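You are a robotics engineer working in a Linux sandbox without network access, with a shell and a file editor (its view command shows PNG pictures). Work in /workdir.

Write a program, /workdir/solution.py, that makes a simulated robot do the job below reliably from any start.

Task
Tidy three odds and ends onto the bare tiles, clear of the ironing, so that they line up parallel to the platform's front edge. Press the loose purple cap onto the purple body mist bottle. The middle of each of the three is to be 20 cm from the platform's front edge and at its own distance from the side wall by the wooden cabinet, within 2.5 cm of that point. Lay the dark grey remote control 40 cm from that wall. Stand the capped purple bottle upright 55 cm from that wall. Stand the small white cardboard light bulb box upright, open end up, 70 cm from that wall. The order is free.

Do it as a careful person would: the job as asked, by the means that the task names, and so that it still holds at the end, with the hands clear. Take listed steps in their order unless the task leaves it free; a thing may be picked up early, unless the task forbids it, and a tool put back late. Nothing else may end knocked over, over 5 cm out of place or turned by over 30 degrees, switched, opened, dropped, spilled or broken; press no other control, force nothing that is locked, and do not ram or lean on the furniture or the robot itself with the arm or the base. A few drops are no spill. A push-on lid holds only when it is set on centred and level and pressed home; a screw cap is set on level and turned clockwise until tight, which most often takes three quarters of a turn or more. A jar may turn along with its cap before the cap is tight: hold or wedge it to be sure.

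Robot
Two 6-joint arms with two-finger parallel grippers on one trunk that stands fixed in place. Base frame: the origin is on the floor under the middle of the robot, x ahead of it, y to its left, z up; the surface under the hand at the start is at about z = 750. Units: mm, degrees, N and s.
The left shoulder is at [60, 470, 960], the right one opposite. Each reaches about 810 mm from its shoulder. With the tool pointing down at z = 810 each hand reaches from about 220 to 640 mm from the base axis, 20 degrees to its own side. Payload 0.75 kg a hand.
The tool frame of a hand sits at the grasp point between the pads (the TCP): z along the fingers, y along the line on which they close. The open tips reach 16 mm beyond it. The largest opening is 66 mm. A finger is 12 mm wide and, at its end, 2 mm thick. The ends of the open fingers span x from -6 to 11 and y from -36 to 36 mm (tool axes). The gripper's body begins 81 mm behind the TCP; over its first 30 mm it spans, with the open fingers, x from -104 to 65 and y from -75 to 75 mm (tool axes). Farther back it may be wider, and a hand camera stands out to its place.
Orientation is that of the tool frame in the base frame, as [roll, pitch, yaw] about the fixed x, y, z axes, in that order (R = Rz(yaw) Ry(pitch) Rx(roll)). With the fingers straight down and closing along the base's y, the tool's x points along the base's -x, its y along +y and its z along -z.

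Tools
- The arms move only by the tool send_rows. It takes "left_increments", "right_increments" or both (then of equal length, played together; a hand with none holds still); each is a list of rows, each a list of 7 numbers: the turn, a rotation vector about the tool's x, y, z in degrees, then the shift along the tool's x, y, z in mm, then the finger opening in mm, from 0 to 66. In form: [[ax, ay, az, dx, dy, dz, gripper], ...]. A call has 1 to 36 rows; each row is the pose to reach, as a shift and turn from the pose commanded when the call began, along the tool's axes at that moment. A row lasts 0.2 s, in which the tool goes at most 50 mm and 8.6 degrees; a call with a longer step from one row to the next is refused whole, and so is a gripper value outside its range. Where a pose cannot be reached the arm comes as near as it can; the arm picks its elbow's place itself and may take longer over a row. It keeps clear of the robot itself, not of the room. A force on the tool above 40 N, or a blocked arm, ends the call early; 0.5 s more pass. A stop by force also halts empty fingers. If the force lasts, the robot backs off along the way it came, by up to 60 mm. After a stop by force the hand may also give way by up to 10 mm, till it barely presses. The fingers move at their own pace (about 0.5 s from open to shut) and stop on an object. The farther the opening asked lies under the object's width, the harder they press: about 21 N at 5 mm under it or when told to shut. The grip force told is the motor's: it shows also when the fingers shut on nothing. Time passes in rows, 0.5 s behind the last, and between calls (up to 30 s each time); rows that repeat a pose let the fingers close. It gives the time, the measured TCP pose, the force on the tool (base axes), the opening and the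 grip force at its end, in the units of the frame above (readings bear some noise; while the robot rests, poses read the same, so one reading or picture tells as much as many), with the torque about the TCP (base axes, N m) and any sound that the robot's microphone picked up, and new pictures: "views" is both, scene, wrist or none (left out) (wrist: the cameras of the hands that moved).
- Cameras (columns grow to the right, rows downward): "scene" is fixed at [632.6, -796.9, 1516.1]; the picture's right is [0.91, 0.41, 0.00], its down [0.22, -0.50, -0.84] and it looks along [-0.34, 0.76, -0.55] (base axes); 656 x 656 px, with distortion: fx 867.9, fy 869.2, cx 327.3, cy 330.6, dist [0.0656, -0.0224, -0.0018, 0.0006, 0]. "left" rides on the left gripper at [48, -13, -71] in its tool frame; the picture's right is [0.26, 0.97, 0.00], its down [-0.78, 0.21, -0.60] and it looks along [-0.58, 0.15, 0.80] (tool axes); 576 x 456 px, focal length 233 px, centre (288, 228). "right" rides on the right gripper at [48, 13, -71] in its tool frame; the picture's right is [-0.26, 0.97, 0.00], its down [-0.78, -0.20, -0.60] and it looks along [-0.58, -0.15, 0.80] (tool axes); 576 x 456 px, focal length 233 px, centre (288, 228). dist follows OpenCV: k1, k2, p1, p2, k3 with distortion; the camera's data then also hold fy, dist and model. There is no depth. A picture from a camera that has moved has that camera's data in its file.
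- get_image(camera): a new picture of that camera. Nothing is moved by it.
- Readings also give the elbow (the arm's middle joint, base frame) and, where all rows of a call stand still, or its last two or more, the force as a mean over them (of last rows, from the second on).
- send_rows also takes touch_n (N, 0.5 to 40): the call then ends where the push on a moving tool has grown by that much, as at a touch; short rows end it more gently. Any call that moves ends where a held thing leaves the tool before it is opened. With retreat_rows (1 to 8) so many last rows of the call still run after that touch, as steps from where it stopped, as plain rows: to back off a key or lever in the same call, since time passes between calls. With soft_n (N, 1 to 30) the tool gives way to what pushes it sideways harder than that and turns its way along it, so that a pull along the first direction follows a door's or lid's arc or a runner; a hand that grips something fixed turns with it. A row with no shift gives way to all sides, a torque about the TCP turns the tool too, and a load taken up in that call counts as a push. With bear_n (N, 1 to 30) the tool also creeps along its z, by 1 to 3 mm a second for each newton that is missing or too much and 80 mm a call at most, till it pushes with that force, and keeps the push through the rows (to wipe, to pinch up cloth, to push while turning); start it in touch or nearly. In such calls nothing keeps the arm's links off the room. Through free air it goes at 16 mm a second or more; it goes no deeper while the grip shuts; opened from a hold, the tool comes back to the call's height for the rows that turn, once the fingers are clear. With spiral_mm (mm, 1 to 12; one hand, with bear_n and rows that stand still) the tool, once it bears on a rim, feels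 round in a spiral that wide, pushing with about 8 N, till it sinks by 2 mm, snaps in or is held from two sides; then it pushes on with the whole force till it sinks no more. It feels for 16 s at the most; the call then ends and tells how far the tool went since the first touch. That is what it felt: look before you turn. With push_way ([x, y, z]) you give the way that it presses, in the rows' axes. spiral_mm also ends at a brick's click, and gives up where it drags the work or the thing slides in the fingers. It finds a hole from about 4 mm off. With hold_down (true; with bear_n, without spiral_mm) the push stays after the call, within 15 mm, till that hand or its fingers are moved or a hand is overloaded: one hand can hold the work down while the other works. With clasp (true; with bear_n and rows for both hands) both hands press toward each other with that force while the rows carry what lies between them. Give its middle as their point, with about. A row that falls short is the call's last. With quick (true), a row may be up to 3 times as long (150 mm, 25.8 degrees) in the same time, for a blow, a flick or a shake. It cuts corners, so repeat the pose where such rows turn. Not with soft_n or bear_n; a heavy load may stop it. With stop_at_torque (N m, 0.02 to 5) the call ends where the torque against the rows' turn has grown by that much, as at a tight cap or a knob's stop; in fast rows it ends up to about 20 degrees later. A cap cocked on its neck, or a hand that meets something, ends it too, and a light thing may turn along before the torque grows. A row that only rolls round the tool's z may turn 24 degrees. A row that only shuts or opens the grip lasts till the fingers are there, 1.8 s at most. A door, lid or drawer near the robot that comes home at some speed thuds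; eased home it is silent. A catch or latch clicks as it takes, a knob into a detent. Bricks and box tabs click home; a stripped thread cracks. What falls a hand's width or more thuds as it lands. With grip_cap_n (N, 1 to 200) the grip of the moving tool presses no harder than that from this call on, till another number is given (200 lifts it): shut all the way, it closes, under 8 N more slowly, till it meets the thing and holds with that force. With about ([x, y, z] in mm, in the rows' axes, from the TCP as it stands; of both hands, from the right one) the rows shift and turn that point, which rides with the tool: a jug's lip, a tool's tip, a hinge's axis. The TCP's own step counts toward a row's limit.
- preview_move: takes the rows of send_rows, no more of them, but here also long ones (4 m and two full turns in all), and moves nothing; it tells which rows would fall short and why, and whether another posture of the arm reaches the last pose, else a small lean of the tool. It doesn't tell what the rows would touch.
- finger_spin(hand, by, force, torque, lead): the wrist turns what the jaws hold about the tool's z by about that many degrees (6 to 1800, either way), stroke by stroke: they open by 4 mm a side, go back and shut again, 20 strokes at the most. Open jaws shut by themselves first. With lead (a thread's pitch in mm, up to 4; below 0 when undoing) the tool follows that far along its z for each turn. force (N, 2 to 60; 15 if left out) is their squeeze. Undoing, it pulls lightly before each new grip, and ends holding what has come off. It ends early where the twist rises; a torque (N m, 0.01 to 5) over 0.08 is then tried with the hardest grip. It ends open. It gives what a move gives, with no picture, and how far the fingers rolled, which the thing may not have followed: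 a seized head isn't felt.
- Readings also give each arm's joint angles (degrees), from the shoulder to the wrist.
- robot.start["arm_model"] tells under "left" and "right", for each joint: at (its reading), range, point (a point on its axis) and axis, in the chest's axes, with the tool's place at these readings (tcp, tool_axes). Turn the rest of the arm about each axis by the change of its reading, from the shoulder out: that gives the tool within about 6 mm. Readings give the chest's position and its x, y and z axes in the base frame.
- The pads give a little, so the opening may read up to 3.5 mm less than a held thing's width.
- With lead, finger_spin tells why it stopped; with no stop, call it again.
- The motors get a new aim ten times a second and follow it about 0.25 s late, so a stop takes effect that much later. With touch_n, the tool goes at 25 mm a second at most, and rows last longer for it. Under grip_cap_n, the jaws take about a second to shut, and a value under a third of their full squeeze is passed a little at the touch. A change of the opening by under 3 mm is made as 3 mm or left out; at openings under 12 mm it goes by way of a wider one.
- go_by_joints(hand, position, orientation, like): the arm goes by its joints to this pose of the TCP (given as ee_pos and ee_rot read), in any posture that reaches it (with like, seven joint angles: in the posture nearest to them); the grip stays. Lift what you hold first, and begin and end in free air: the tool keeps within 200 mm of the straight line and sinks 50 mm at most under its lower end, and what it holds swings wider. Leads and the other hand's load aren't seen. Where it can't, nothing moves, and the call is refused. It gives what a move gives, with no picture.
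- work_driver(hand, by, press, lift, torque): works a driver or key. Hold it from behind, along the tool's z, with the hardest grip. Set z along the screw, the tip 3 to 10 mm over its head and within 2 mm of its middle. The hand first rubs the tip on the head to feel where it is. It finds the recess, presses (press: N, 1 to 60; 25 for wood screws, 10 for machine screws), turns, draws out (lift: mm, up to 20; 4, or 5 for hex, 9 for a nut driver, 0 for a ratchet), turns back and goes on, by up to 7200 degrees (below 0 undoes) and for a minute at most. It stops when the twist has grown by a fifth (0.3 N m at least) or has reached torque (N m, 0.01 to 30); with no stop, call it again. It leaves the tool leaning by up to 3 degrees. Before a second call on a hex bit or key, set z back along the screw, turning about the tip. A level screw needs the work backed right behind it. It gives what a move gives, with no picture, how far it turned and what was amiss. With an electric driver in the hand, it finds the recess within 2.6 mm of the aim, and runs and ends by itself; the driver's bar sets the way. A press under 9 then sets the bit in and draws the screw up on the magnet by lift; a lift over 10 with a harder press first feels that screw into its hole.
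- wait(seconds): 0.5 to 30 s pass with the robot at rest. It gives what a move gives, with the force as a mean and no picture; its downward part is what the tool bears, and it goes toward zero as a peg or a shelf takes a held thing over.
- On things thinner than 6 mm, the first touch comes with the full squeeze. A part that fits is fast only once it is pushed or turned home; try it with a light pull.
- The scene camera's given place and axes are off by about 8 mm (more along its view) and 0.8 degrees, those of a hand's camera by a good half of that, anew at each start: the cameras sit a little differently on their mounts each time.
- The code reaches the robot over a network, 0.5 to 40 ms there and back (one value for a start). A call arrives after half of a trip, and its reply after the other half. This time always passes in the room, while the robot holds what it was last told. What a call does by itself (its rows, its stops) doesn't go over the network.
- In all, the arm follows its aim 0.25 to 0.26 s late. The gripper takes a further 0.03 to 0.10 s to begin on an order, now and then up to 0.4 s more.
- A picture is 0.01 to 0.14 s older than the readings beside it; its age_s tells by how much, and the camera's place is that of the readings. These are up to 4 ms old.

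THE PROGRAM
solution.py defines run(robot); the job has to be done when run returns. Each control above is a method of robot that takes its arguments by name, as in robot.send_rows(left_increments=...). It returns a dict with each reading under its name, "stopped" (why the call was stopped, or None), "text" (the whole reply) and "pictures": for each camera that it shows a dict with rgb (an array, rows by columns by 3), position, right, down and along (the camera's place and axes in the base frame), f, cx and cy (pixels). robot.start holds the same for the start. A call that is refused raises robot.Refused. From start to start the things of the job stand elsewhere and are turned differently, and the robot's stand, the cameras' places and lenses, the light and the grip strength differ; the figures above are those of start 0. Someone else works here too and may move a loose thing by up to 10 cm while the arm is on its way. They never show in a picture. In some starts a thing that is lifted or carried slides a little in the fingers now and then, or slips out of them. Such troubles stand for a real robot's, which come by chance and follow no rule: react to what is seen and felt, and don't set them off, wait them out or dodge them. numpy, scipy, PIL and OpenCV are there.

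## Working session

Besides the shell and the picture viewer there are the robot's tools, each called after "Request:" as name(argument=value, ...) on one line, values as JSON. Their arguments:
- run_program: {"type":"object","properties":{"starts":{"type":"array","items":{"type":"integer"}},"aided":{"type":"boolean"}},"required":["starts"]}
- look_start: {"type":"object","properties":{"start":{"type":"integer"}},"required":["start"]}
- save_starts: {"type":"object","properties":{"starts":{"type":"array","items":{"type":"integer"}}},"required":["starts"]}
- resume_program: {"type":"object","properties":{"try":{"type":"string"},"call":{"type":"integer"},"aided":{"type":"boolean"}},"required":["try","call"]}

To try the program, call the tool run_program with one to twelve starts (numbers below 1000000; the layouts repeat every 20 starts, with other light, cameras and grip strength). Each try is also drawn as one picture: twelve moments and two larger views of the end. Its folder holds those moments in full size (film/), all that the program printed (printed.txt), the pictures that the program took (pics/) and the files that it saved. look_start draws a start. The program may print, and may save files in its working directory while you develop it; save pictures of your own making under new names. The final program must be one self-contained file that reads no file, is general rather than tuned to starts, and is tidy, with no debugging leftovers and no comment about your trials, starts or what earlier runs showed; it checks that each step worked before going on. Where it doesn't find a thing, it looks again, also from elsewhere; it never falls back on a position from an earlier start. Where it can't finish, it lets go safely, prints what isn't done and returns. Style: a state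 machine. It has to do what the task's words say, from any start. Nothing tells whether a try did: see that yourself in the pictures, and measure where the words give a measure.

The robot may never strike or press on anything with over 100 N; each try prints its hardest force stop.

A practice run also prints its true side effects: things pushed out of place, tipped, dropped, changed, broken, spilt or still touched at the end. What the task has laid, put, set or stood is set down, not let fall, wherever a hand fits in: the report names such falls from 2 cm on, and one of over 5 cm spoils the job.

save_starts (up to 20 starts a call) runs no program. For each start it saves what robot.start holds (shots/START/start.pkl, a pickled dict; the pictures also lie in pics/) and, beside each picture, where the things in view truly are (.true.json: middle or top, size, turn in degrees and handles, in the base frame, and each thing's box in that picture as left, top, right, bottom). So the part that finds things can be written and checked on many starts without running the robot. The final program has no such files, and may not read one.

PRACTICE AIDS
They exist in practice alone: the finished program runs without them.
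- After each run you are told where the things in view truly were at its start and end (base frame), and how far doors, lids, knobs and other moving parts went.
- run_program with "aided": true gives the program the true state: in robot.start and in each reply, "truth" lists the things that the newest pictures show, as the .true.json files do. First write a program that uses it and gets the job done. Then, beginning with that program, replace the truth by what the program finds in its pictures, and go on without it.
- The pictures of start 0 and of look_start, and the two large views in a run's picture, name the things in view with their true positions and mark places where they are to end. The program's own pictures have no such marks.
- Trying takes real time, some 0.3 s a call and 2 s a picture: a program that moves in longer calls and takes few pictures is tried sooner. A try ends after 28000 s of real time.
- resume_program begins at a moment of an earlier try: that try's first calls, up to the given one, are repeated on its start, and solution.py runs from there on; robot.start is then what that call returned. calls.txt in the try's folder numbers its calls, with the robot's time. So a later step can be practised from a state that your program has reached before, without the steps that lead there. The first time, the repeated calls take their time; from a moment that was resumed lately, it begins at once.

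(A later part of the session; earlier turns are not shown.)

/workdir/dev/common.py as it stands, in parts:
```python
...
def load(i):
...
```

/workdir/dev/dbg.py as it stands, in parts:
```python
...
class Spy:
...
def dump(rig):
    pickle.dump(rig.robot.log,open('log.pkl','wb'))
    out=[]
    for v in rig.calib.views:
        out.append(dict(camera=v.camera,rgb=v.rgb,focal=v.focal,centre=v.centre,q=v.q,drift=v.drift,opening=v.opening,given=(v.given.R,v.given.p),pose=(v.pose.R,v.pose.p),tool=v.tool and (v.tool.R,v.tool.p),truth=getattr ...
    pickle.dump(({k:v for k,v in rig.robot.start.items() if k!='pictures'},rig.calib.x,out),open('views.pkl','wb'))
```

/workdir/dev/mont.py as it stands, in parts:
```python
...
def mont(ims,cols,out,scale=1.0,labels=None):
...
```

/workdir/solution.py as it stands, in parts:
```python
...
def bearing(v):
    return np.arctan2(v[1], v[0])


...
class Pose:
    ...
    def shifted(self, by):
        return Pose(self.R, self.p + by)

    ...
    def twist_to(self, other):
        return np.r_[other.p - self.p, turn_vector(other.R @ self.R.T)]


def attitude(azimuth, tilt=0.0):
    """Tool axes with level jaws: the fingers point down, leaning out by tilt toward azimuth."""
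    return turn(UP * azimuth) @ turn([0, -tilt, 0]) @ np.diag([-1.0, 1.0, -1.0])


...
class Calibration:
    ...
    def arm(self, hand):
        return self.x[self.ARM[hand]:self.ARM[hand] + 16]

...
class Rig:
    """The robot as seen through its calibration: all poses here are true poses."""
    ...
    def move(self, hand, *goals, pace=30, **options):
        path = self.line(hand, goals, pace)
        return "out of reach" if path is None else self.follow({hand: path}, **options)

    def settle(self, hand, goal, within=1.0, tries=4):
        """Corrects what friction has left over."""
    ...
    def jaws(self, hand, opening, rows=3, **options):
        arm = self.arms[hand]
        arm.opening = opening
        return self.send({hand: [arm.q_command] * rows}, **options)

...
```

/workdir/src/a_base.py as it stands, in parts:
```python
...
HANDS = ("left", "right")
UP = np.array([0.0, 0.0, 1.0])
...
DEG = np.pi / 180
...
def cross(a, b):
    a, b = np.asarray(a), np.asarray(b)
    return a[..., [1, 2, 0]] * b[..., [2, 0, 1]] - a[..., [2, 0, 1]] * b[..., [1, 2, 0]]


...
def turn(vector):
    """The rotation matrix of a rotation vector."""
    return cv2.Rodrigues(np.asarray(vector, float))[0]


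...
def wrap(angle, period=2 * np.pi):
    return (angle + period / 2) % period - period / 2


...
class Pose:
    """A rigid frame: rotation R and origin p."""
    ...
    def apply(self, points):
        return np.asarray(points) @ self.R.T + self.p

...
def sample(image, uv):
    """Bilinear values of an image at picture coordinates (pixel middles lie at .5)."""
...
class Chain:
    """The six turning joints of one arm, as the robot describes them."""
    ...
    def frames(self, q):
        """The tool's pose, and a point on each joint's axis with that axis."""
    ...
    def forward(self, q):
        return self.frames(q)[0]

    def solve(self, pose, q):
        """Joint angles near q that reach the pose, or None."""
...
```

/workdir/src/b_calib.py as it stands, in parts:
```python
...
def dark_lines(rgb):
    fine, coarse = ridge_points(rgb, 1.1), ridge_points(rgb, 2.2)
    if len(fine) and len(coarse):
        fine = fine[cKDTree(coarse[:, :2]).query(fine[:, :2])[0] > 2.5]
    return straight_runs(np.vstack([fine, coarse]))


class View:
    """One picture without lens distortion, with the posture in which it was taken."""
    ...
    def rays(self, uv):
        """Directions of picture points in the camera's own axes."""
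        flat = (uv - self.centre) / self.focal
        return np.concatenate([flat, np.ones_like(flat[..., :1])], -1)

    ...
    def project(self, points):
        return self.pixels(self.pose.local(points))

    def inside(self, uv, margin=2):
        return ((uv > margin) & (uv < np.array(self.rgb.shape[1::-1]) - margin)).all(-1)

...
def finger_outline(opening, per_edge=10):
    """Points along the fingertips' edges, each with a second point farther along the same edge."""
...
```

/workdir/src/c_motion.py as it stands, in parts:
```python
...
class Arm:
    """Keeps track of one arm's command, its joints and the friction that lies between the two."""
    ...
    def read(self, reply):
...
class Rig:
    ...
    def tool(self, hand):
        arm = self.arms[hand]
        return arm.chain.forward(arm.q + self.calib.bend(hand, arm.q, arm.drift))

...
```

View /workdir/tmp/b.png

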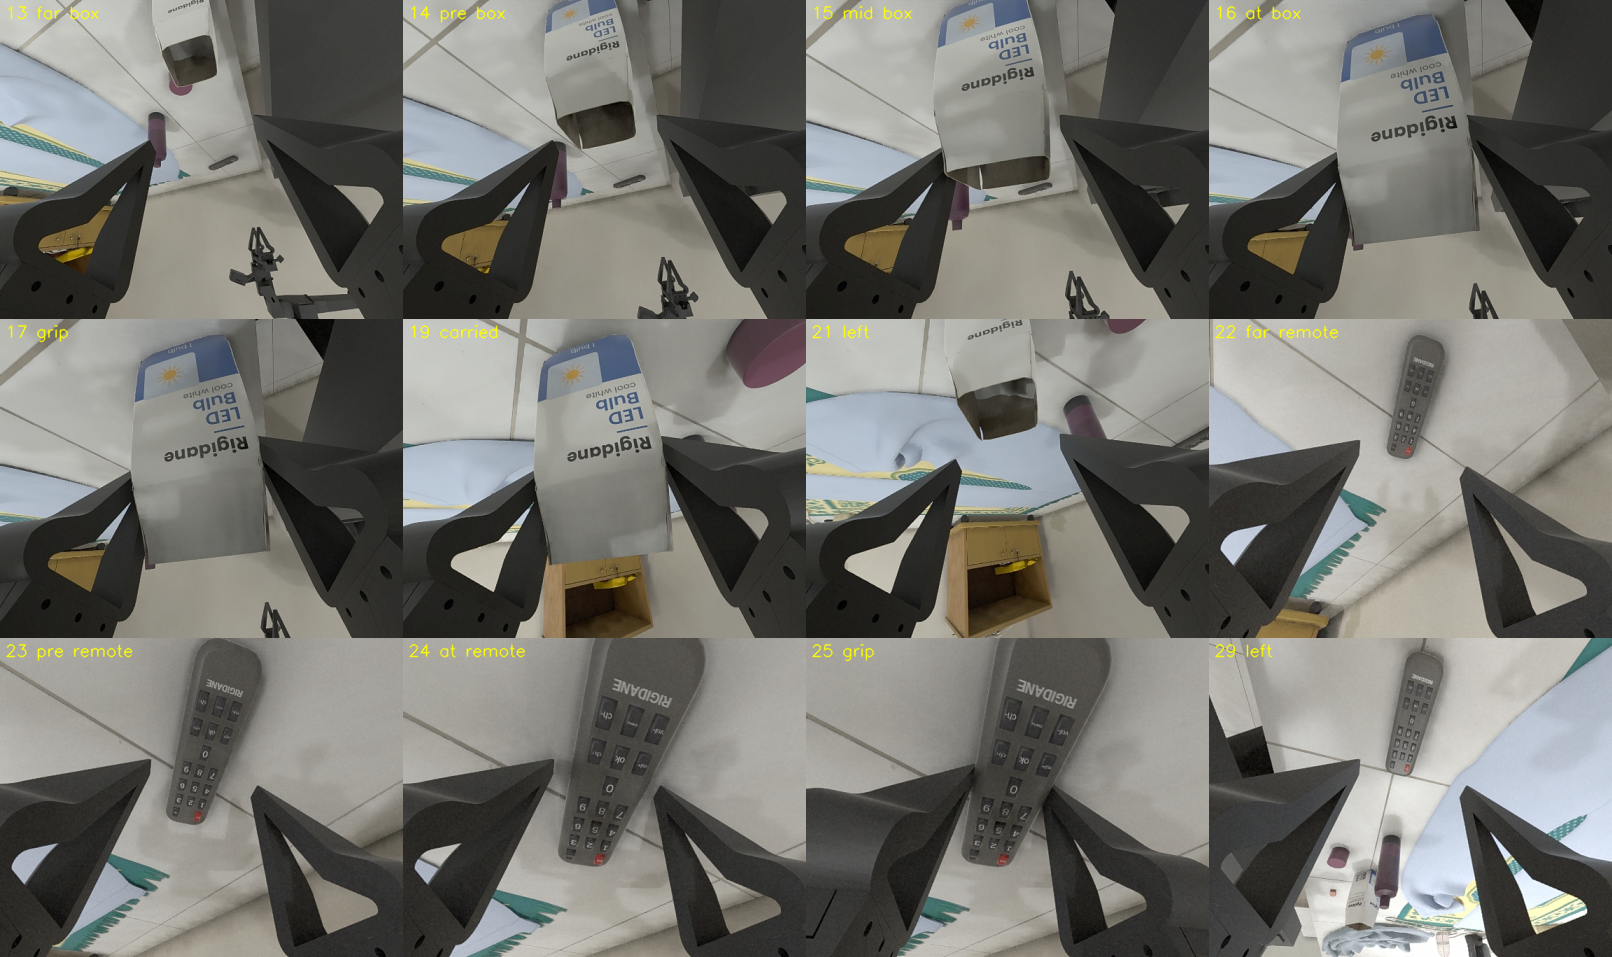

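View /workdir/tmp/a.png

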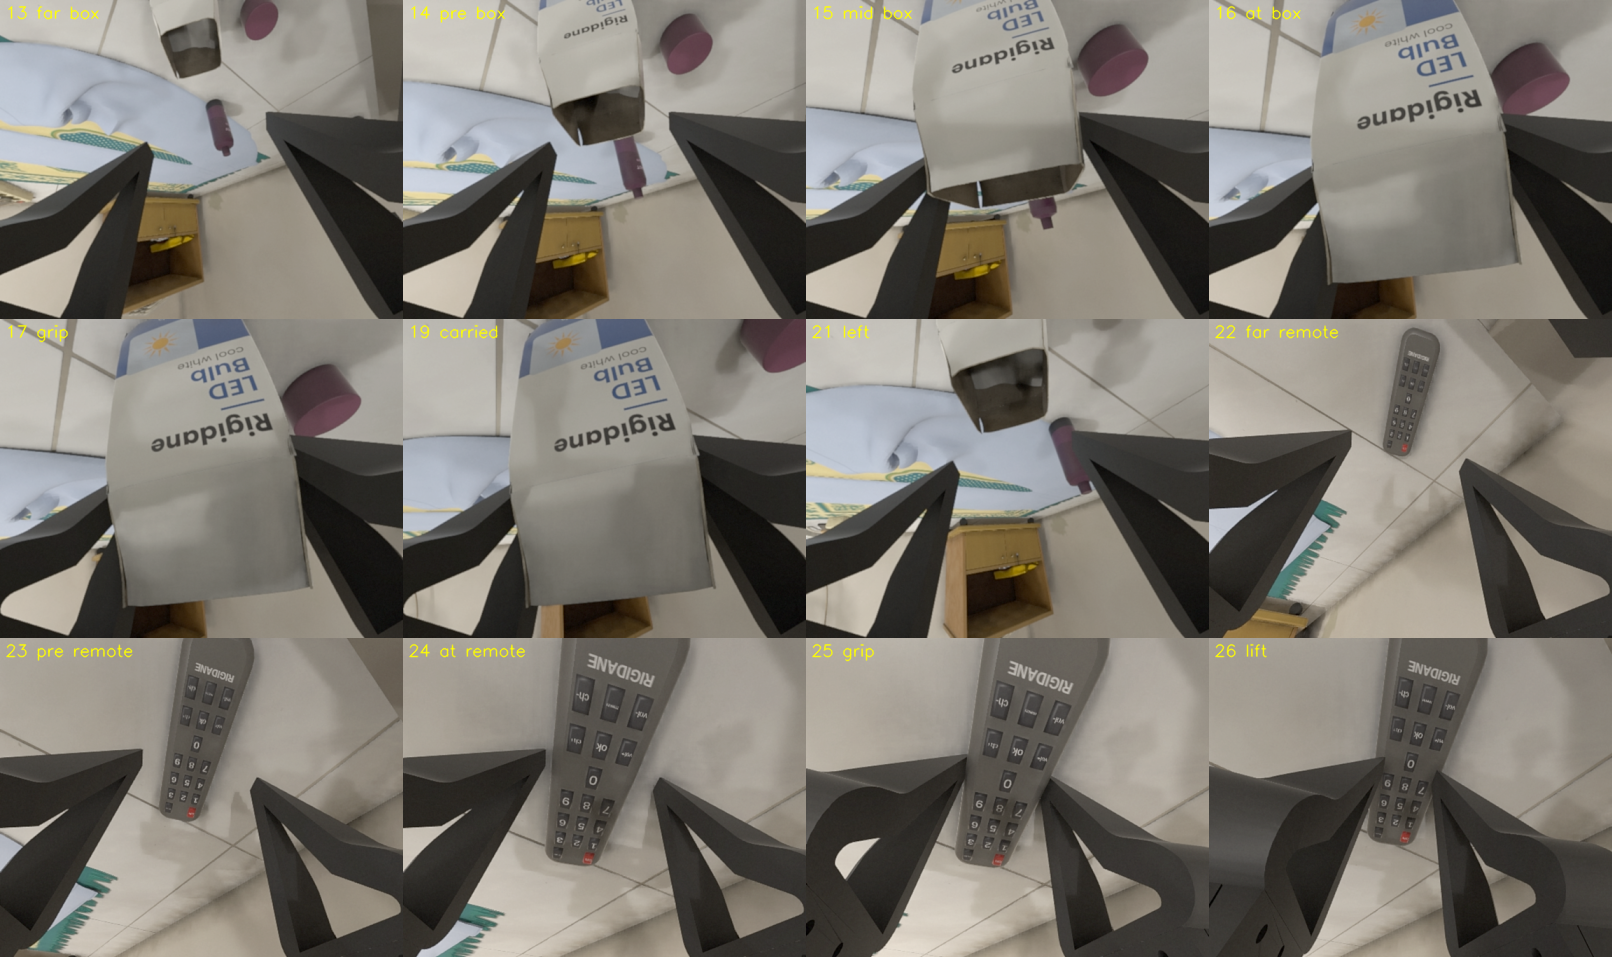

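```bash
cd /workdir/dev; cat mont.py; cat > lib.py <<'E'
import pickle,sys,numpy as np,cv2,glob,os,time
src=''.join(open(f).read() for f in sorted(glob.glob('/workdir/src/*.py')))
exec(compile(src,'solution','exec'),globals())
from mont import mont
np.set_printoptions(precision=1,suppress=True,linewidth=170)
def loadviews(run):
    st,x,V=pickle.load(open(f'/workdir/runs/{run}/views.pkl','rb'))
    out=[]
    for d in V:
        v=View.__new__(View)
        v.__dict__.update(d);v.given=Pose(*d['given']);v.pose=Pose(*d['pose']);v.tool=d['tool'] and Pose(*d['tool']);v.slack=np.zeros(6)
        out.append(v)
    return st,x,out
def relines(v):
    lines=dark_lines(v.rgb)
    v.line_rays=v.rays(np.array([e for e,_ in lines]).reshape(-1,2,2));v.line_sizes=np.array([s for _,s in lines],float);v.lines_used=0
G=lambda im:(255*(im/255.)**0.7).astype(np.uint8)
def poly(im,uv,col,closed=True,s=1):
    uv=np.asarray(uv)
    if (np.abs(uv)>5000).any(): return
    cv2.polylines(im,[np.round((uv*s-0.5)*16).astype(np.int32)],closed,col,1,cv2.LINE_AA,4)
def seg3(im,v,a,b,col,s=1):
    P=np.linspace(a,b,60);uv=v.project(P);ok=(np.abs(uv)<3000).all(1)
    if ok.sum()>1: poly(im,uv[ok],col,False,s)
def tbox(im,v,t,shift,col=(255,0,0),s=1):
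    c=np.array(t['centre'])+shift;h=np.array(t['size'])/2;R=turn(UP*t['yaw']*DEG)
    K=np.array([[x,y,z] for x in(-1,1) for y in(-1,1) for z in(-1,1)])
    for i in range(8):
        for j in range(i):
            if np.abs(K[i]-K[j]).sum()==2: seg3(im,v,c+R@(K[i]*h),c+R@(K[j]*h),col,s)
def gridlines(im,v,x,col=(0,200,0),s=1):
    g=Pose(turn(UP*x[2]),x[[0,1,3]])
    for k in range(-2,3):
        seg3(im,v,g.apply([k*400,-1000,0]),g.apply([k*400,1000,0]),col,s);seg3(im,v,g.apply([-600,k*400,0]),g.apply([900,k*400,0]),col,s)
E
cat > o1.py <<'E'
from lib import *
ims=[];lab=[]
for run,idx in(('011_start3',[22,23,24,14]),('011_start0',[22,23,24,14])):
    st,x,V=loadviews(run)
    top=np.array(V[-1].truth['platform']['top']);off=top-[770,-70,750]
    shift=np.r_[wrap(x[:2]-off[:2]-[400,200],400),x[3]-750];print(shift,x[2]/DEG)
    for i in idx:
        v=V[i];im=G(v.rgb)
        for n in('control','box'): tbox(im,v,v.truth[n],shift)
        gridlines(im,v,x)
        for p in v.project(v.tool.apply(finger_outline(v.opening)[0])): cv2.circle(im,tuple(int(a) for a in p),1,(255,255,0),-1)
        ims.append(im);lab.append(f'{run} {i}')
mont(ims,4,'../tmp/a.png',0.8,lab)
E
python o1.py; head -4 ../runs/011_start3/printed.txt
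```

```text
import sys,pickle,numpy as np,cv2
from PIL import Image
def mont(ims,cols,out,scale=1.0,labels=None):
    ims=[np.ascontiguousarray(i) for i in ims]
    h=max(i.shape[0] for i in ims);w=max(i.shape[1] for i in ims)
    o=[]
    for k,i in enumerate(ims):
        c=np.zeros((h,w,3),np.uint8);c[:i.shape[0],:i.shape[1]]=i if i.ndim==3 else i[...,None]
        c=cv2.resize(c,None,fx=scale,fy=scale,interpolation=cv2.INTER_AREA if scale<1 else cv2.INTER_CUBIC)
        cv2.putText(c,str(labels[k] if labels else k),(5,18),0,0.55,(255,255,0),1,cv2.LINE_AA);o.append(c)
    while len(o)%cols:o.append(np.zeros_like(o[0]))
    Image.fromarray(np.vstack([np.hstack(o[r:r+cols]) for r in range(0,len(o),cols)])).save(out)
[ 3.6 -0.6 -0.2] -0.6624988040670083
[2.4 0.1 0.2] 0.01147515517098928
calib True [  3.6 199.9] -0.62 750.3
   left off [-0.3 -0.5  0.5  2.5 -2.6  1.2] mount [-2.   1.8  2. ] [0.5 0.3 0.3] play 0.01 lines 16
   right off [-0.4 -0.1  0.1 -0.7  1.   1.6] mount [-2.5 -2.5  5.9] [0.1 0.2 0.3] play -0.02 lines 15
shift [ 1.6 -0.1  0.3]
```

View /workdir/tmp/a.png

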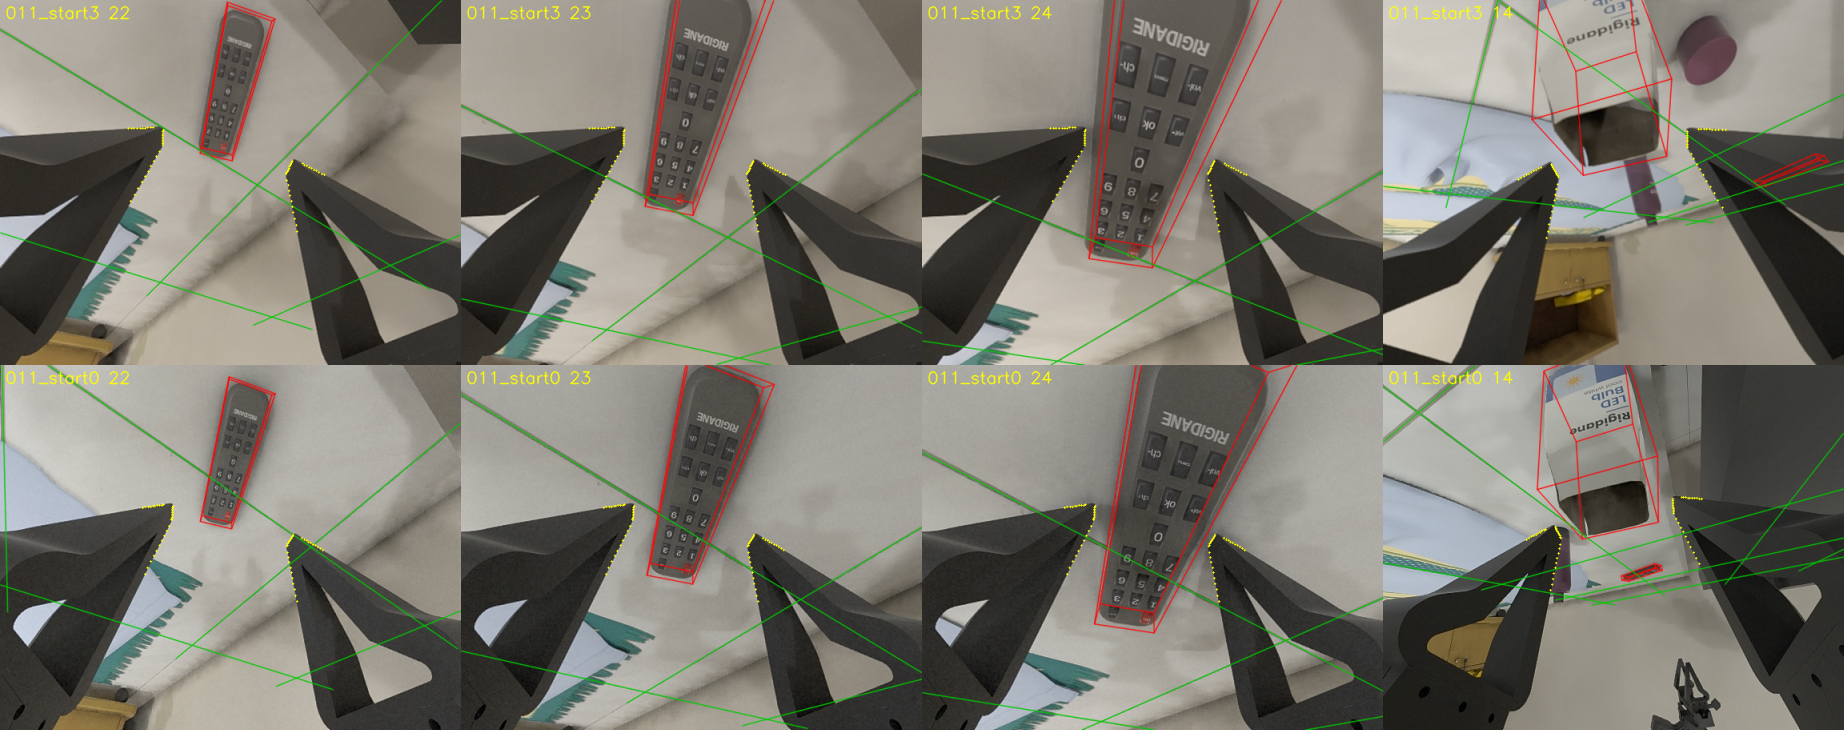

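```bash
cd /workdir; cat >> dev/dbg.py <<'E'
def truth_frame(spy,rig):
    off=np.array(spy.truth['platform']['top'])-[770,-70,750];g=rig.calib.grid
    node=np.array([400,200,750.])+off
    k=np.round((node-g.p)/400)*[400,400,0]
    return Pose(g.R,g.apply(k)-g.R@node),off
class Dev:
    def __init__(s,robot):
        s.spy=Spy(robot);s.rig=Rig(s.spy)
    def survey(s):
        survey(s.rig)
        for v in s.rig.calib.views: v.truth=dict(s.spy.truth)
    def W(s,p): return truth_frame(s.spy,s.rig)[0].apply(p)
    def goal(s,x,y): return s.W(np.array([x,y,750.])+truth_frame(s.spy,s.rig)[1])
    def C(s,n): return s.W(s.spy.truth[n]['centre'])
    def yaw(s,n): return s.spy.truth[n]['yaw']*DEG+s.rig.calib.x[2]
    def go(s,h,g,pace=30,settle=False,tag='',**kw):
        rig=s.rig;st=rig.move(h,g,pace=pace,**kw)
        if settle and not st: rig.settle(h,g,0.8,3)
        if tag or st: print(tag,h,'miss',rig.tool(h).twist_to(g)[:3],'F',rig.arms[h].force,(st or '')[:70])
        return st
    def look(s,h,tag=''):
        v=s.rig.look(h)[0];v.truth=dict(s.spy.truth);v.tag=tag;return v
    def rel(s,h,n,tag):
        s.look(h,tag);t=s.rig.tool(h);a=s.rig.arms[h]
        print('   ',tag,n,'thing-tcp',s.C(n)-t.p,'tilt',s.spy.truth[n]['tilt'],'z',s.spy.truth[n]['centre'][2],'w',a.width,'g',a.grip)
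def run(robot):
    d=Dev(robot)
    try: body(d,d.spy,d.rig)
    finally: dump(d.rig)
E
cat > dev/e7.py <<'E'
def body(d,spy,rig):
    d.survey();go=d.go
    rig.move('right',Pose(attitude(20*DEG),[300,-380,1050]))
    h='left';arm=rig.arms[h]
    for k,(z,f) in enumerate([(769,200),(769,200),(767,12),(772,200)]):
        b=d.C('control');R=attitude(wrap(d.yaw('control')+np.pi/2,np.pi));g=Pose(R,[b[0],b[1],z])
        go(h,g.shifted(UP*50));d.look(h);b=d.C('control');g=Pose(R,[b[0],b[1],z])
        go(h,g,8,True);rig.jaws(h,30,8,grip_cap_n=f);print('remote',z,f);d.rel(h,'control','grip')
        go(h,g.shifted(UP*18),8);d.rel(h,'control','lift')
        go(h,g,5);rig.jaws(h,66)
    go(h,g.shifted(UP*200))
    for k,(z,f) in enumerate([(769,200),(769,6),(769,12),(769,200),(776,200)]):
        b=d.C('cap');R=attitude(bearing(b-arm.chain.shoulder),25*DEG);g=Pose(R,[b[0],b[1],z])
        go(h,g.shifted(UP*170)) if k==0 else None
        go(h,g.shifted(UP*50));d.look(h);b=d.C('cap');g=Pose(R,[b[0],b[1],z])
        go(h,g,8,True);rig.jaws(h,30,8,grip_cap_n=f);print('cap',z,f);d.rel(h,'cap','grip')
        go(h,g.shifted(UP*20),8);d.rel(h,'cap','lift')
        go(h,g.shifted(UP*150),20);d.rel(h,'cap','high')
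        go(h,g.shifted(UP*20),20);d.rel(h,'cap','low')
        go(h,rig.tool(h).shifted(UP*(766-d.C('cap')[2])),5);rig.jaws(h,66)
E
cat src/*.py dev/dbg.py dev/e7.py > solution.py
```

```text
(no output)
```

Request:
run_program(starts=[0,3], aided=true)

```text
start 0: the program ran to its end; ended at 186 s after 139 calls; force stops 2, the hardest at 50 N; side effects: none; picture: runs/012_start0/film.png
truly, at the start (base frame, mm): body mist bottle middle [432.0, 27.0, 818.0], turned 69.0 degrees; remote control middle [374.0, 424.0, 759.0], turned -70.0 degrees; tiled platform top [770.0, -70.0, 750.0], turned -90.0 degrees; light bulb box middle [262.0, -140.0, 809.0], turned 170.0 degrees; body mist cap middle [320.0, -50.0, 766.0], turned -90.0 degrees; pink eraser middle [300.0, -280.0, 755.0], turned -90.0 degrees
truly, at the end (base frame, mm): body mist bottle middle [432.0, 27.0, 818.0], turned 69.0 degrees; remote control middle [395.0, 457.0, 759.0], turned -63.0 degrees; tiled platform top [770.0, -70.0, 750.0], turned -90.0 degrees; light bulb box middle [262.0, -140.0, 809.0], turned 170.0 degrees; body mist cap middle [346.0, -36.0, 766.0], turned -86.0 degrees; pink eraser middle [300.0, -280.0, 755.0], turned -90.0 degrees; light blue trousers middle [780.0, 2.0, 755.0], its own corners (two of the hem, then the upper outer ends) [[644.0, -413.0, 754.0], [992.0, -500.0, 756.0], [1026.0, 424.0, 757.0], [632.0, 488.0, 758.0]], the middle of its top edge [829.0, 457.0, 754.0], 97% lying open
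miss [ -1.   20.9 -14.6] F [-4.3  1.9  2.4] stopped in row 12 (left hand): the force on the tool passed its limit 
remote 769 200
    grip control thing-tcp [  9.3  15.3 -24.4] tilt 0 z 759.0 w 29.7 g 0.0
    lift control thing-tcp [ 13.2  -4.1 -24.8] tilt 0 z 759.0 w 29.7 g 0.1
   # 24 ['stopped in row 4 (left hand): the force on the tool passed its limit at 40 N (the readings are from after the stop); the commanded pose is now the measured one']
 left miss [ -3.8   0.3 -14.1] F [ 2.5 -1.3  2.9] stopped in row 4 (left hand): the force on the tool passed its limit a
remote 769 200
    grip control thing-tcp [ -0.7  -0.4 -11.1] tilt 0 z 759.0 w 43.4 g 20.8
    lift control thing-tcp [ -0.3  -0.1 -10.4] tilt 0 z 775.0 w 43.4 g 20.1
remote 767 12
    grip control thing-tcp [ 0.1  0.4 -8.1] tilt 0 z 758.0 w 43.7 g 9.9
    lift control thing-tcp [ 0.4 -0.6 -7.8] tilt 0 z 776.0 w 43.7 g 10.6
remote 772 200
    grip control thing-tcp [ -0.7  -0.8 -12.9] tilt 0 z 759.0 w 43.4 g 21.2
    lift control thing-tcp [ -1.1  -0.8 -12.9] tilt 0 z 776.0 w 43.4 g 20.7
cap 769 200
    grip cap thing-tcp [ 0.6 -0.5 -2.1] tilt 1 z 766.0 w 38.9 g 19.4
    lift cap thing-tcp [ 0.2 -0.2 -2.1] tilt 1 z 787.0 w 38.9 g 18.8
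    high cap thing-tcp [ 0.7 -0.7 -1.8] tilt 1 z 919.0 w 38.9 g 18.1
    low cap thing-tcp [ 0.4 -0.6 -2.4] tilt 1 z 783.0 w 38.9 g 18.5
cap 769 6
    grip cap thing-tcp [ 0.5  0.3 -2.3] tilt 0 z 766.0 w 40.9 g 3.9
    lift cap thing-tcp [ 0.5 -0.2 -1.9] tilt 0 z 787.0 w 40.9 g 4.2
    high cap thing-tcp [-0.1  0.  -1.9] tilt 1 z 917.0 w 40.9 g 4.3
    low cap thing-tcp [-0.2  0.2 -2.1] tilt 0 z 786.0 w 40.9 g 4.3
cap 769 12
    grip cap thing-tcp [-0.3 -0.3 -3.5] tilt 0 z 767.0 w 39.8 g 11.1
    lift cap thing-tcp [ 0.3 -0.6 -3.6] tilt 0 z 783.0 w 39.8 g 10.7
    high cap thing-tcp [-0.1 -0.3 -4.1] tilt 1 z 917.0 w 39.8 g 11.0
    low cap thing-tcp [ 0.2 -0.5 -4.4] tilt 0 z 785.0 w 39.8 g 10.5
cap 769 200
    grip cap thing-tcp [-0.3  0.1 -1.1] tilt 2 z 767.0 w 39.2 g 18.0
    lift cap thing-tcp [ 0.5 -0.1 -1. ] tilt 2 z 787.0 w 38.9 g 18.5
    high cap thing-tcp [-0.5  0.2 -1.1] tilt 1 z 918.0 w 38.9 g 18.1
    low cap thing-tcp [-0.3 -0.5 -1.1] tilt 2 z 788.0 w 38.9 g 17.6
cap 776 200
    grip cap thing-tcp [  0.2   0.7 -10.3] tilt 0 z 768.0 w 38.6 g 18.0
    lift cap thing-tcp [-0.4  0.7 -9.7] tilt 0 z 787.0 w 38.6 g 18.2
    high cap thing-tcp [-0.6  0.9 -9.8] tilt 0 z 917.0 w 38.6 g 18.4
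    low cap thing-tcp [ -0.7   0.1 -10. ] tilt 0 z 785.0 w 38.6 g 18.0

start 3: the program ran to its end; ended at 179 s after 141 calls; force stops 1, the hardest at 40 N; side effects: none; picture: runs/012_start3/film.png
truly, at the start (base frame, mm): body mist bottle middle [480.0, 34.0, 819.0], turned -122.0 degrees; remote control middle [320.0, 485.0, 759.0], turned -70.0 degrees; tiled platform top [770.0, -70.0, 750.0], turned -90.0 degrees; light bulb box middle [366.0, -140.0, 809.0], turned 144.0 degrees; body mist cap middle [320.0, -50.0, 766.0], turned -90.0 degrees; pink eraser middle [300.0, -280.0, 755.0], turned -90.0 degrees
truly, at the end (base frame, mm): body mist bottle middle [480.0, 34.0, 819.0], turned -122.0 degrees; remote control middle [378.0, 527.0, 759.0], turned -70.0 degrees; tiled platform top [770.0, -70.0, 750.0], turned -90.0 degrees; light bulb box middle [366.0, -140.0, 809.0], turned 144.0 degrees; body mist cap middle [345.0, -37.0, 766.0], turned -86.0 degrees; pink eraser middle [300.0, -280.0, 755.0], turned -90.0 degrees; light blue trousers middle [780.0, 2.0, 755.0], its own corners (two of the hem, then the upper outer ends) [[644.0, -414.0, 754.0], [992.0, -500.0, 755.0], [1026.0, 424.0, 757.0], [632.0, 488.0, 758.0]], the middle of its top edge [829.0, 456.0, 754.0], 97% lying open
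.5 0.3 0.3] play 0.0 lines 16
   right off [-0.5  0.  -0.1 -0.7  0.9  1.4] mount [-2.5 -2.4  5.9] [0.1 0.2 0.3] play -0.03 lines 15
   # 19 ['stopped in row 13 (left hand): the force on the tool passed its limit at 40 N (the readings are from after the stop); the commanded pose is now the measured one']
 left miss [7.9 7.2 3.2] F [ 1.3 -1.1  4.8] stopped in row 13 (left hand): the force on the tool passed its limit 
remote 769 200
    grip control thing-tcp [11.3  3.2 -6.9] tilt 0 z 759.0 w 43.2 g 32.9
    lift control thing-tcp [11.7  3.3 -7. ] tilt 1 z 777.0 w 43.2 g 33.0
remote 769 200
    grip control thing-tcp [  0.5  -0.6 -10.2] tilt 0 z 759.0 w 43.2 g 32.9
    lift control thing-tcp [ -0.1   0.2 -10.8] tilt 0 z 775.0 w 43.2 g 32.8
remote 767 12
    grip control thing-tcp [ 0.7  0.1 -7.9] tilt 0 z 758.0 w 43.7 g 9.3
    lift control thing-tcp [ 1.3 -0.1 -7.1] tilt 0 z 778.0 w 43.7 g 9.6
remote 772 200
    grip control thing-tcp [ -0.5  -0.1 -13.5] tilt 0 z 759.0 w 43.2 g 32.7
    lift control thing-tcp [ -0.8  -0.7 -13.4] tilt 0 z 776.0 w 43.2 g 32.7
cap 769 200
    grip cap thing-tcp [-1.   1.9 -2.4] tilt 2 z 767.0 w 38.2 g 27.0
    lift cap thing-tcp [-0.8  1.1 -2.6] tilt 2 z 787.0 w 38.2 g 27.0
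    high cap thing-tcp [-1.9  0.6 -2.7] tilt 2 z 917.0 w 38.2 g 27.3
    low cap thing-tcp [-0.7  1.6 -2.4] tilt 2 z 785.0 w 38.2 g 26.0
cap 769 6
    grip cap thing-tcp [ 0.1 -2.1 -3.4] tilt 0 z 766.0 w 40.7 g 5.8
    lift cap thing-tcp [ 0.7 -2.  -2.6] tilt 0 z 788.0 w 40.7 g 5.6
    high cap thing-tcp [-0.4 -2.3 -2.7] tilt 0 z 915.0 w 40.7 g 5.5
    low cap thing-tcp [-0.1 -1.5 -3.1] tilt 0 z 787.0 w 40.7 g 5.8
cap 769 12
    grip cap thing-tcp [-0.9  0.5 -3.6] tilt 0 z 767.0 w 40.0 g 10.1
    lift cap thing-tcp [-0.8 -0.6 -4.3] tilt 0 z 786.0 w 40.9 g 13.2
    high cap thing-tcp [-1.3 -0.7 -4.2] tilt 0 z 916.0 w 40.0 g 9.4
    low cap thing-tcp [-0.7 -0.  -4.5] tilt 1 z 782.0 w 40.0 g 10.5
cap 769 200
    grip cap thing-tcp [ 0.1 -0.3 -2.2] tilt 1 z 767.0 w 37.4 g 31.6
    lift cap thing-tcp [-0.8 -0.7 -2.8] tilt 1 z 786.0 w 37.4 g 32.0
    high cap thing-tcp [-1.4 -0.7 -2.6] tilt 1 z 916.0 w 37.4 g 31.8
    low cap thing-tcp [-0.1 -0.5 -2.5] tilt 1 z 787.0 w 37.4 g 31.9
cap 776 200
    grip cap thing-tcp [-1.  -0.  -9.3] tilt 0 z 768.0 w 38.0 g 27.7
    lift cap thing-tcp [-0.6  0.5 -9.6] tilt 0 z 786.0 w 38.0 g 27.4
    high cap thing-tcp [-1.6 -0.9 -9.9] tilt 0 z 916.0 w 38.0 g 27.4
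    low cap thing-tcp [-0.   0.  -9.3] tilt 1 z 789.0 w 38.0 g 27.9
```

```bash
cd /workdir/dev; cat > lg.py <<'E'
import pickle,sys,numpy as np
np.set_printoptions(precision=1,suppress=True,linewidth=170)
L=pickle.load(open(f'../runs/{sys.argv[1]}/log.pkl','rb'));a,b=int(sys.argv[2]),int(sys.argv[3]);last={}
for n,(k,kw,r) in enumerate(L,1):
    s=''
    for t in r.get('truth',[]):
        nm=t['name'].split()[-1]
        if 'centre' in t and nm!='trousers':
            key=(tuple(t['centre']),t.get('yaw'),t.get('tilt'))
            if nm in last and last[nm]!=key: s+=f' {nm}{key}'
            last[nm]=key
    if a<=n<=b:
        if k=='send_rows':
            h='left' if 'left_increments' in kw else 'right'
            print(n,h[0],len(kw[h+'_increments']),np.array(r[h+'_ee_pos']),np.array(r[h+'_force']),r[h+'_grip_width'],(r['stopped'] or '')[:50],s)
        elif s: print(n,k,s)
E
python lg.py 012_start0 15 27; python lg.py 012_start0 55 100 | grep -v " l "; echo; python lg.py 012_start3 15 27
```

```text
16 r 19 [ 297.3 -383.8 1049.9] [11.2  4.7  3.2] 66.1  
17 l 28 [376.6 421.2 821.4] [ 3.7 -0.9  5.8] 66.1   control((374.0, 479.0, 759.0), -68.0, 0)
19 l 13 [375.3 457.9 783. ] [-4.3  1.9  2.4] 65.8 stopped in row 12 (left hand): the force on the to  control((379.0, 485.0, 758.0), -67.0, 0)
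20 l 8 [375.1 457.4 783.1] [-4.   1.4  1.5] 29.7   control((384.0, 473.0, 759.0), -65.0, 0)
22 l 4 [371.3 477.1 783.6] [ 11.6   0.  -10.1] 29.7  
24 l 4 [378.5 478.4 782.5] [ 2.5 -1.3  2.9] 29.7 stopped in row 4 (left hand): the force on the too  control((391.0, 473.0, 758.0), -66.0, 0)
25 l 3 [378.4 478.9 782.5] [ 5.9  0.7 -0.9] 65.5   control((396.0, 458.0, 758.0), -64.0, 0)
26 l 2 [393.2 458.5 814.7] [ -2.6   0.3 -10.2] 65.8   control((396.0, 457.0, 759.0), -64.0, 0)

16 r 19 [ 300.7 -374.6 1050.2] [12.7  4.6  4.1] 66.1  
17 l 27 [319.1 481.3 819.4] [ 2.1 -0.4  6.5] 66.1   control((362.0, 525.0, 759.0), -71.0, 0)
19 l 13 [354.7 515.9 765.6] [ 1.3 -1.1  4.8] 66.1 stopped in row 13 (left hand): the force on the to  control((363.0, 526.0, 759.0), -71.0, 0)
20 l 8 [354.5 516.7 765.8] [2.1 1.  0.2] 43.2   control((365.0, 522.0, 759.0), -70.0, 0)
22 l 4 [361.1 522.9 783.9] [ -1.8  -0.9 -11.5] 43.2   control((372.0, 528.0, 777.0), -71.0, 1)
24 l 4 [363.9 523.2 769.7] [-7.1 -1.4  5.5] 43.2   control((374.0, 529.0, 763.0), -70.0, 2)
25 l 3 [365.2 523.2 769.7] [-4.9 -1.1  5.2] 66.1   control((375.0, 528.0, 759.0), -69.0, 0)
26 l 3 [376.  527.4 817. ] [-1.  -0.6 -9.4] 66.1  
```

```bash
cd /workdir/dev; python lg.py 012_start0 55 140 | grep cap | cut -c1-150 | awk 'NR%3==1'; echo;  python lg.py 012_start0 58 75| cut -c1-150; python lg.py 011_start3 66 78 | cut -c1-170
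```

```text
68 l 8 [319.5 -48.7 766.7] [ 2.  -6.   5.9] 38.9   cap((320.0, -50.0, 766.0), -88.0, 1)
74 l 9 [325.8 -45.6 784. ] [ 2.9 -6.3  4.5] 38.9   cap((326.0, -47.0, 783.0), -87.0, 1)
84 l 8 [326.6 -45.6 766.9] [-4.3  8.9  4.1] 40.9   cap((327.0, -46.0, 766.0), -88.0, 0)
90 l 9 [331.4 -42.5 786.8] [ 2.  -5.8  4.7] 40.9   cap((331.0, -43.0, 786.0), -87.0, 0)
102 l 3 [330.8 -40.8 785.3] [ 1.6 -5.7 -7.8] 39.8   cap((331.0, -41.0, 783.0), -88.0, 0)
106 l 9 [336.9 -39.9 788. ] [ 2.8 -5.1  5.8] 39.8   cap((337.0, -41.0, 785.0), -87.0, 0)
116 l 4 [336.6 -39.3 786.6] [-1.3  2.6 -8.8] 38.9   cap((337.0, -40.0, 787.0), -87.0, 2)
122 l 6 [343.  -37.1 766.9] [-2.7  3.9  8.2] 38.9   cap((343.0, -38.0, 767.0), -86.0, 2)
132 l 3 [342.6 -38.2 795.3] [  8.1 -15.3  -8.1] 38.6   cap((342.0, -38.0, 787.0), -86.0, 0)
138 l 5 [346.4 -35.7 774.5] [-2.1  1.2  7.9] 38.6   cap((346.0, -36.0, 766.0), -86.0, 0)

58 l 5 [397.1 457.9 772. ] [3.5 0.4 6.4] 43.4   control((395.0, 457.0, 759.0), -63.0, 0)
59 l 3 [397.1 457.9 771.9] [1.7 0.5 1. ] 66.1  
60 l 9 [397.1 458.6 972.8] [-0.5  0.3 -9.6] 66.1  
61 l 22 [320.2 -46.9 917.3] [-10.1  20.6  -2.7] 66.1  
62 l 5 [322.2 -46.9 818.3] [ 2.7 -4.4  5.6] 66.1  
64 l 8 [323.4 -47.9 767.2] [ 1.5 -4.5  7.3] 66.1  
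65 l 1 [321.8 -48.1 767.1] [-7.4 17.1  6.5] 65.8  
66 l 1 [319.2 -51.  768.8] [ 10.1 -19.9  -8. ] 66.1  
67 l 1 [319.1 -49.2 766.8] [-0.2 -0.5  6.9] 65.8  
68 l 8 [319.5 -48.7 766.7] [ 2.  -6.   5.9] 38.9   cap((320.0, -50.0, 766.0), -88.0, 1)
70 l 4 [320.  -50.1 787.8] [-1.8  3.2 -8.5] 38.9   cap((320.0, -51.0, 787.0), -88.0, 1)
72 l 9 [316.9 -50.5 919.7] [-1.3  3.4 -8.3] 38.9   cap((317.0, -52.0, 919.0), -88.0, 1)
74 l 9 [325.8 -45.6 784. ] [ 2.9 -6.3  4.5] 38.9   cap((326.0, -47.0, 783.0), -87.0, 1)
66 l 1 [317.2 488.6 818.8] [-0.8 -0.9 -9.5] 66.1  
68 l 8 [316.  486.9 769.4] [3.3 0.7 6.7] 66.1  
69 l 1 [315.9 487.4 768. ] [ 3.1 -1.1  7.1] 66.1  
70 l 1 [317.1 488.  768.1] [-9.1 -0.8  2.5] 66.1  
71 l 1 [316.3 487.7 768.1] [ 7.6  1.5 -6.5] 66.1  
73 l 6 [315.4 487.6 767.9] [ 9.7  0.5 -0.4] 43.2   control((318.0, 490.0, 759.0), -71.0, 0)
75 l 4 [315.7 488.6 788. ] [ -1.1   0.6 -11.2] 32.8   control((317.0, 490.0, 759.0), -68.0, 0)
76 l 1 [315.9 488.6 788.5] [-3.8  0.6 -0.6] 30.1 stopped in row 1 (left hand): the held thing left  
78 l 29 [410.3 290.1 787.5] [-10.2   6.3   3.2] 30.1  
```

```bash
cd /workdir/dev; cat > j1.py <<'E'
from lib import *
run=sys.argv[1];h='left'
L=pickle.load(open(f'../runs/{run}/log.pkl','rb'));st,x,V=loadviews(run)
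arm=Arm(h,st);cmd=arm.reading;qc=arm.q.copy()
np.set_printoptions(precision=2,suppress=True,linewidth=190)
A=[];B=[]
for n,(k,kw,r) in enumerate(L,1):
    if k!='send_rows' or h+'_increments' not in kw: continue
    row=np.array(kw[h+'_increments'][-1]);cmd=cmd@Pose(turn(row[:3]*DEG),row[3:6]);arm.read(r)
    if r['stopped']: cmd=arm.reading
    qc=arm.chain.solve(cmd,arm.q)
    t,pts,ax=arm.chain.frames(arm.q)
    F=np.array(r[h+'_force']);T=np.array(r[h+'_torque'])
    tau=cross(ax,(t.p-pts)/1000)@F+ax@T
    A.append(qc-arm.q);B.append(tau)
    if int(sys.argv[2])<=n<=int(sys.argv[3]): print(n,'q',arm.q/DEG,'lead',(qc-arm.q)/DEG,'tau',tau)
A=np.array(A);B=np.array(B)
for j in range(6):
    c=np.polyfit(A[:,j],B[:,j],1);print(j,c,np.std(B[:,j]-np.polyval(c,A[:,j])))
E
python j1.py 012_start0 60 92
```

```text
60 q [  2.1   -1.31 108.52  -0.25  73.35  31.62] lead [ 0.02 -1.09 -0.86 -0.09  0.32  0.06] tau [-0.13  2.97  2.62 -0.05 -0.18  0.03]
61 q [63.96 33.08 71.73 -2.5  53.13  3.92] lead [ 0.02 -0.19 -0.71  1.02 -0.03 -0.58] tau [-0.16  2.22  6.66 -0.02  4.12 -0.01]
62 q [63.37 40.14 79.9  -1.37 36.02  3.78] lead [-0.24 -0.04  0.34  1.82 -0.62 -1.18] tau [-0.17 -3.7  -3.35 -0.2  -1.12 -0.11]
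64 q [63.08 45.82 80.4  -0.26 29.4   2.89] lead [ 0.05 -0.08  0.33  1.36 -0.42 -1.  ] tau [ 0.35 -4.75 -3.66 -0.06 -1.06 -0.03]
65 q [63.3  45.86 80.24 -0.68 29.84  2.64] lead [ 0.35 -0.12 -0.5   1.42 -0.2  -0.81] tau [-0.61 -0.23  4.53 -0.07  2.82 -0.01]
66 q [63.58 45.71 80.33 -0.25 29.38  3.06] lead [ 0.2  -2.76  0.39  1.26 -0.34 -0.74] tau [-0.07  0.73 -5.05 -0.04 -3.05 -0.03]
67 q [63.54 45.82 80.43 -0.4  29.58  2.52] lead [-0.09 -0.06  0.34  1.15 -0.   -0.64] tau [ 0.13 -4.36 -2.65  0.14 -0.92  0.11]
68 q [63.5  45.79 80.52 -0.48 29.53  2.47] lead [-0.05 -0.03  0.25  1.24  0.05 -0.58] tau [ 0.56 -4.36 -3.89  0.01 -1.35 -0.06]
70 q [63.49 43.49 80.36 -0.33 31.68  2.58] lead [ 0.   -2.76 -0.58  1.15  0.25 -0.33] tau [ 0.1   5.3   3.82 -0.05  1.09 -0.03]
72 q [63.8  32.02 73.64 -0.3  50.06  2.88] lead [-0.12 -2.5  -0.66  1.27 -0.   -0.65] tau [-0.19  4.68  3.75 -0.06  1.06 -0.01]
74 q [62.78 43.87 80.31 -0.32 31.84  2.85] lead [ 0.09 -0.19  0.43  0.78 -0.46 -0.32] tau [ 0.13 -3.52 -3.61  0.06 -1.32  0.05]
76 q [62.74 45.72 80.59 -0.33 29.52  2.83] lead [ 0.1  -0.03  0.16  0.74 -0.14 -0.25] tau [ 0.56 -5.31 -4.16  0.13 -1.27  0.06]
77 q [62.85 45.76 80.55 -0.22 29.51  2.83] lead [-0.01 -0.07  0.19  0.62 -0.13 -0.25] tau [ 0.98  0.03 -0.07  0.14 -0.07 -0.01]
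78 q [62.88 40.29 79.65 -1.05 35.91  3.52] lead [-0.01 -2.88 -0.27  1.45 -0.18 -1.07] tau [-0.84  5.49  4.16 -0.1   1.22  0.01]
80 q [62.73 45.76 80.57 -0.93 29.51  3.34] lead [-0.1  -0.21  0.61  1.75 -0.61 -1.53] tau [ 0.41 -5.56 -4.11  0.15 -1.17  0.03]
81 q [62.68 45.68 80.75 -0.36 29.3   2.43] lead [ 0.02 -2.91  0.45  1.51 -0.43 -0.99] tau [ 0.21  2.4  -1.94 -0.07 -1.84 -0.08]
82 q [62.67 45.4  80.88 -0.04 29.34  2.23] lead [ 0.26 -2.62 -0.63  0.95  0.05 -0.24] tau [ 0.49  5.08  3.31  0.04  0.83 -0.04]
83 q [62.71 45.71 80.63 -0.26 29.49  2.46] lead [ 0.26 -0.15 -0.5   0.88 -0.05 -0.05] tau [0.21 0.05 4.81 0.04 3.03 0.03]
84 q [62.76 45.8  80.47 -0.63 29.46  2.73] lead [ 0.22 -0.24 -0.35  1.25 -0.03 -0.32] tau [-0.2  -0.46  2.23  0.02  1.47  0.04]
86 q [62.96 43.38 80.54 -0.58 31.92  3.14] lead [ 0.09 -2.7   0.47  1.39 -0.15 -0.64] tau [ 0.08  0.31 -5.43  0.07 -3.64  0.05]
88 q [63.14 31.86 74.36  0.09 49.29  2.39] lead [-0.07 -2.44 -1.02  1.11  0.41 -0.49] tau [ 0.23  5.8   4.41 -0.08  1.19 -0.08]
90 q [62.26 43.57 80.23 -0.93 32.34  3.44] lead [-0.01 -0.13  0.45  1.06 -0.69 -0.47] tau [ 0.54 -3.47 -3.36  0.14 -1.18  0.03]
92 q [62.13 45.8  80.37 -0.97 29.97  3.47] lead [ 0.08 -0.02  0.32  1.01 -0.62 -0.41] tau [ 0.18 -3.64 -0.89  0.08  0.46  0.08]
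0 [-13.23   0.01] 0.4028508696224091
1 [-108.56   -1.42] 2.2025836487513617
2 [-368.37   -0.36] 1.6875312155482265
3 [-1.89  0.03] 0.12641221575064623
4 [33.68 -0.04] 1.6307076545703514
5 [-0.94 -0.  ] 0.06342253120827528
```

```bash
cd /workdir/dev; cat > o2.py <<'E'
from lib import *
st,x,V=loadviews('011_start3')
for h in HANDS:
    c=Chain(st,h);print(h,(c.limits/DEG).T,c.zero/DEG);print(c.forward(np.zeros(6)).p);t,p,a=c.frames(np.zeros(6));print(np.c_[p,a])
ims=[]
X,Y=np.meshgrid(np.arange(750,50,-3.),np.arange(850,-600,-3.),indexing='ij')
P=np.dstack([X,Y,np.full_like(X,750)])
for v in V[:13]:
    uv=v.project(P);im=sample(G(v.rgb),uv)*v.inside(uv)[...,None];ims.append(im.astype(np.uint8))
mont(ims,3,'../tmp/a.png',1.0,[f'{i} {v.camera}' for i,v in enumerate(V[:13])])
E
python o2.py
```

```text
left [[-175. -104.    2. -175. -105. -175.]
 [ 175.   70.  178.  175.  126.  175.]] [ 49.1  -0.8  79.2   0.1 102.1  49. ]
[ 119.7  470.1 1759.7]
[[  60.1  470.2  911.9    0.     0.    -1. ]
 [  60.1  470.2  960.     0.     1.     0. ]
 [ 119.7  470.2 1260.     0.     1.    -0. ]
 [ 119.7  470.2 1460.1   -0.     0.    -1. ]
 [ 119.7  470.2 1560.     0.     1.     0. ]
 [ 119.7  470.2 1664.7   -0.    -0.    -1. ]]
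right [[-175. -104.    2. -175. -105. -175.]
 [ 175.   70.  178.  175.  126.  175.]] [54.3 27.9 63.3  0.1 89.6 54.1]
[ 119.3 -469.8 1759.7]
[[  59.9 -469.8  912.     0.     0.     1. ]
 [  59.9 -469.8  960.     0.     1.     0. ]
 [ 119.4 -469.8 1260.     0.     1.     0. ]
 [ 119.4 -469.8 1460.    -0.     0.     1. ]
 [ 119.4 -469.9 1560.     0.     1.    -0. ]
 [ 119.4 -469.8 1664.7    0.    -0.     1. ]]
```

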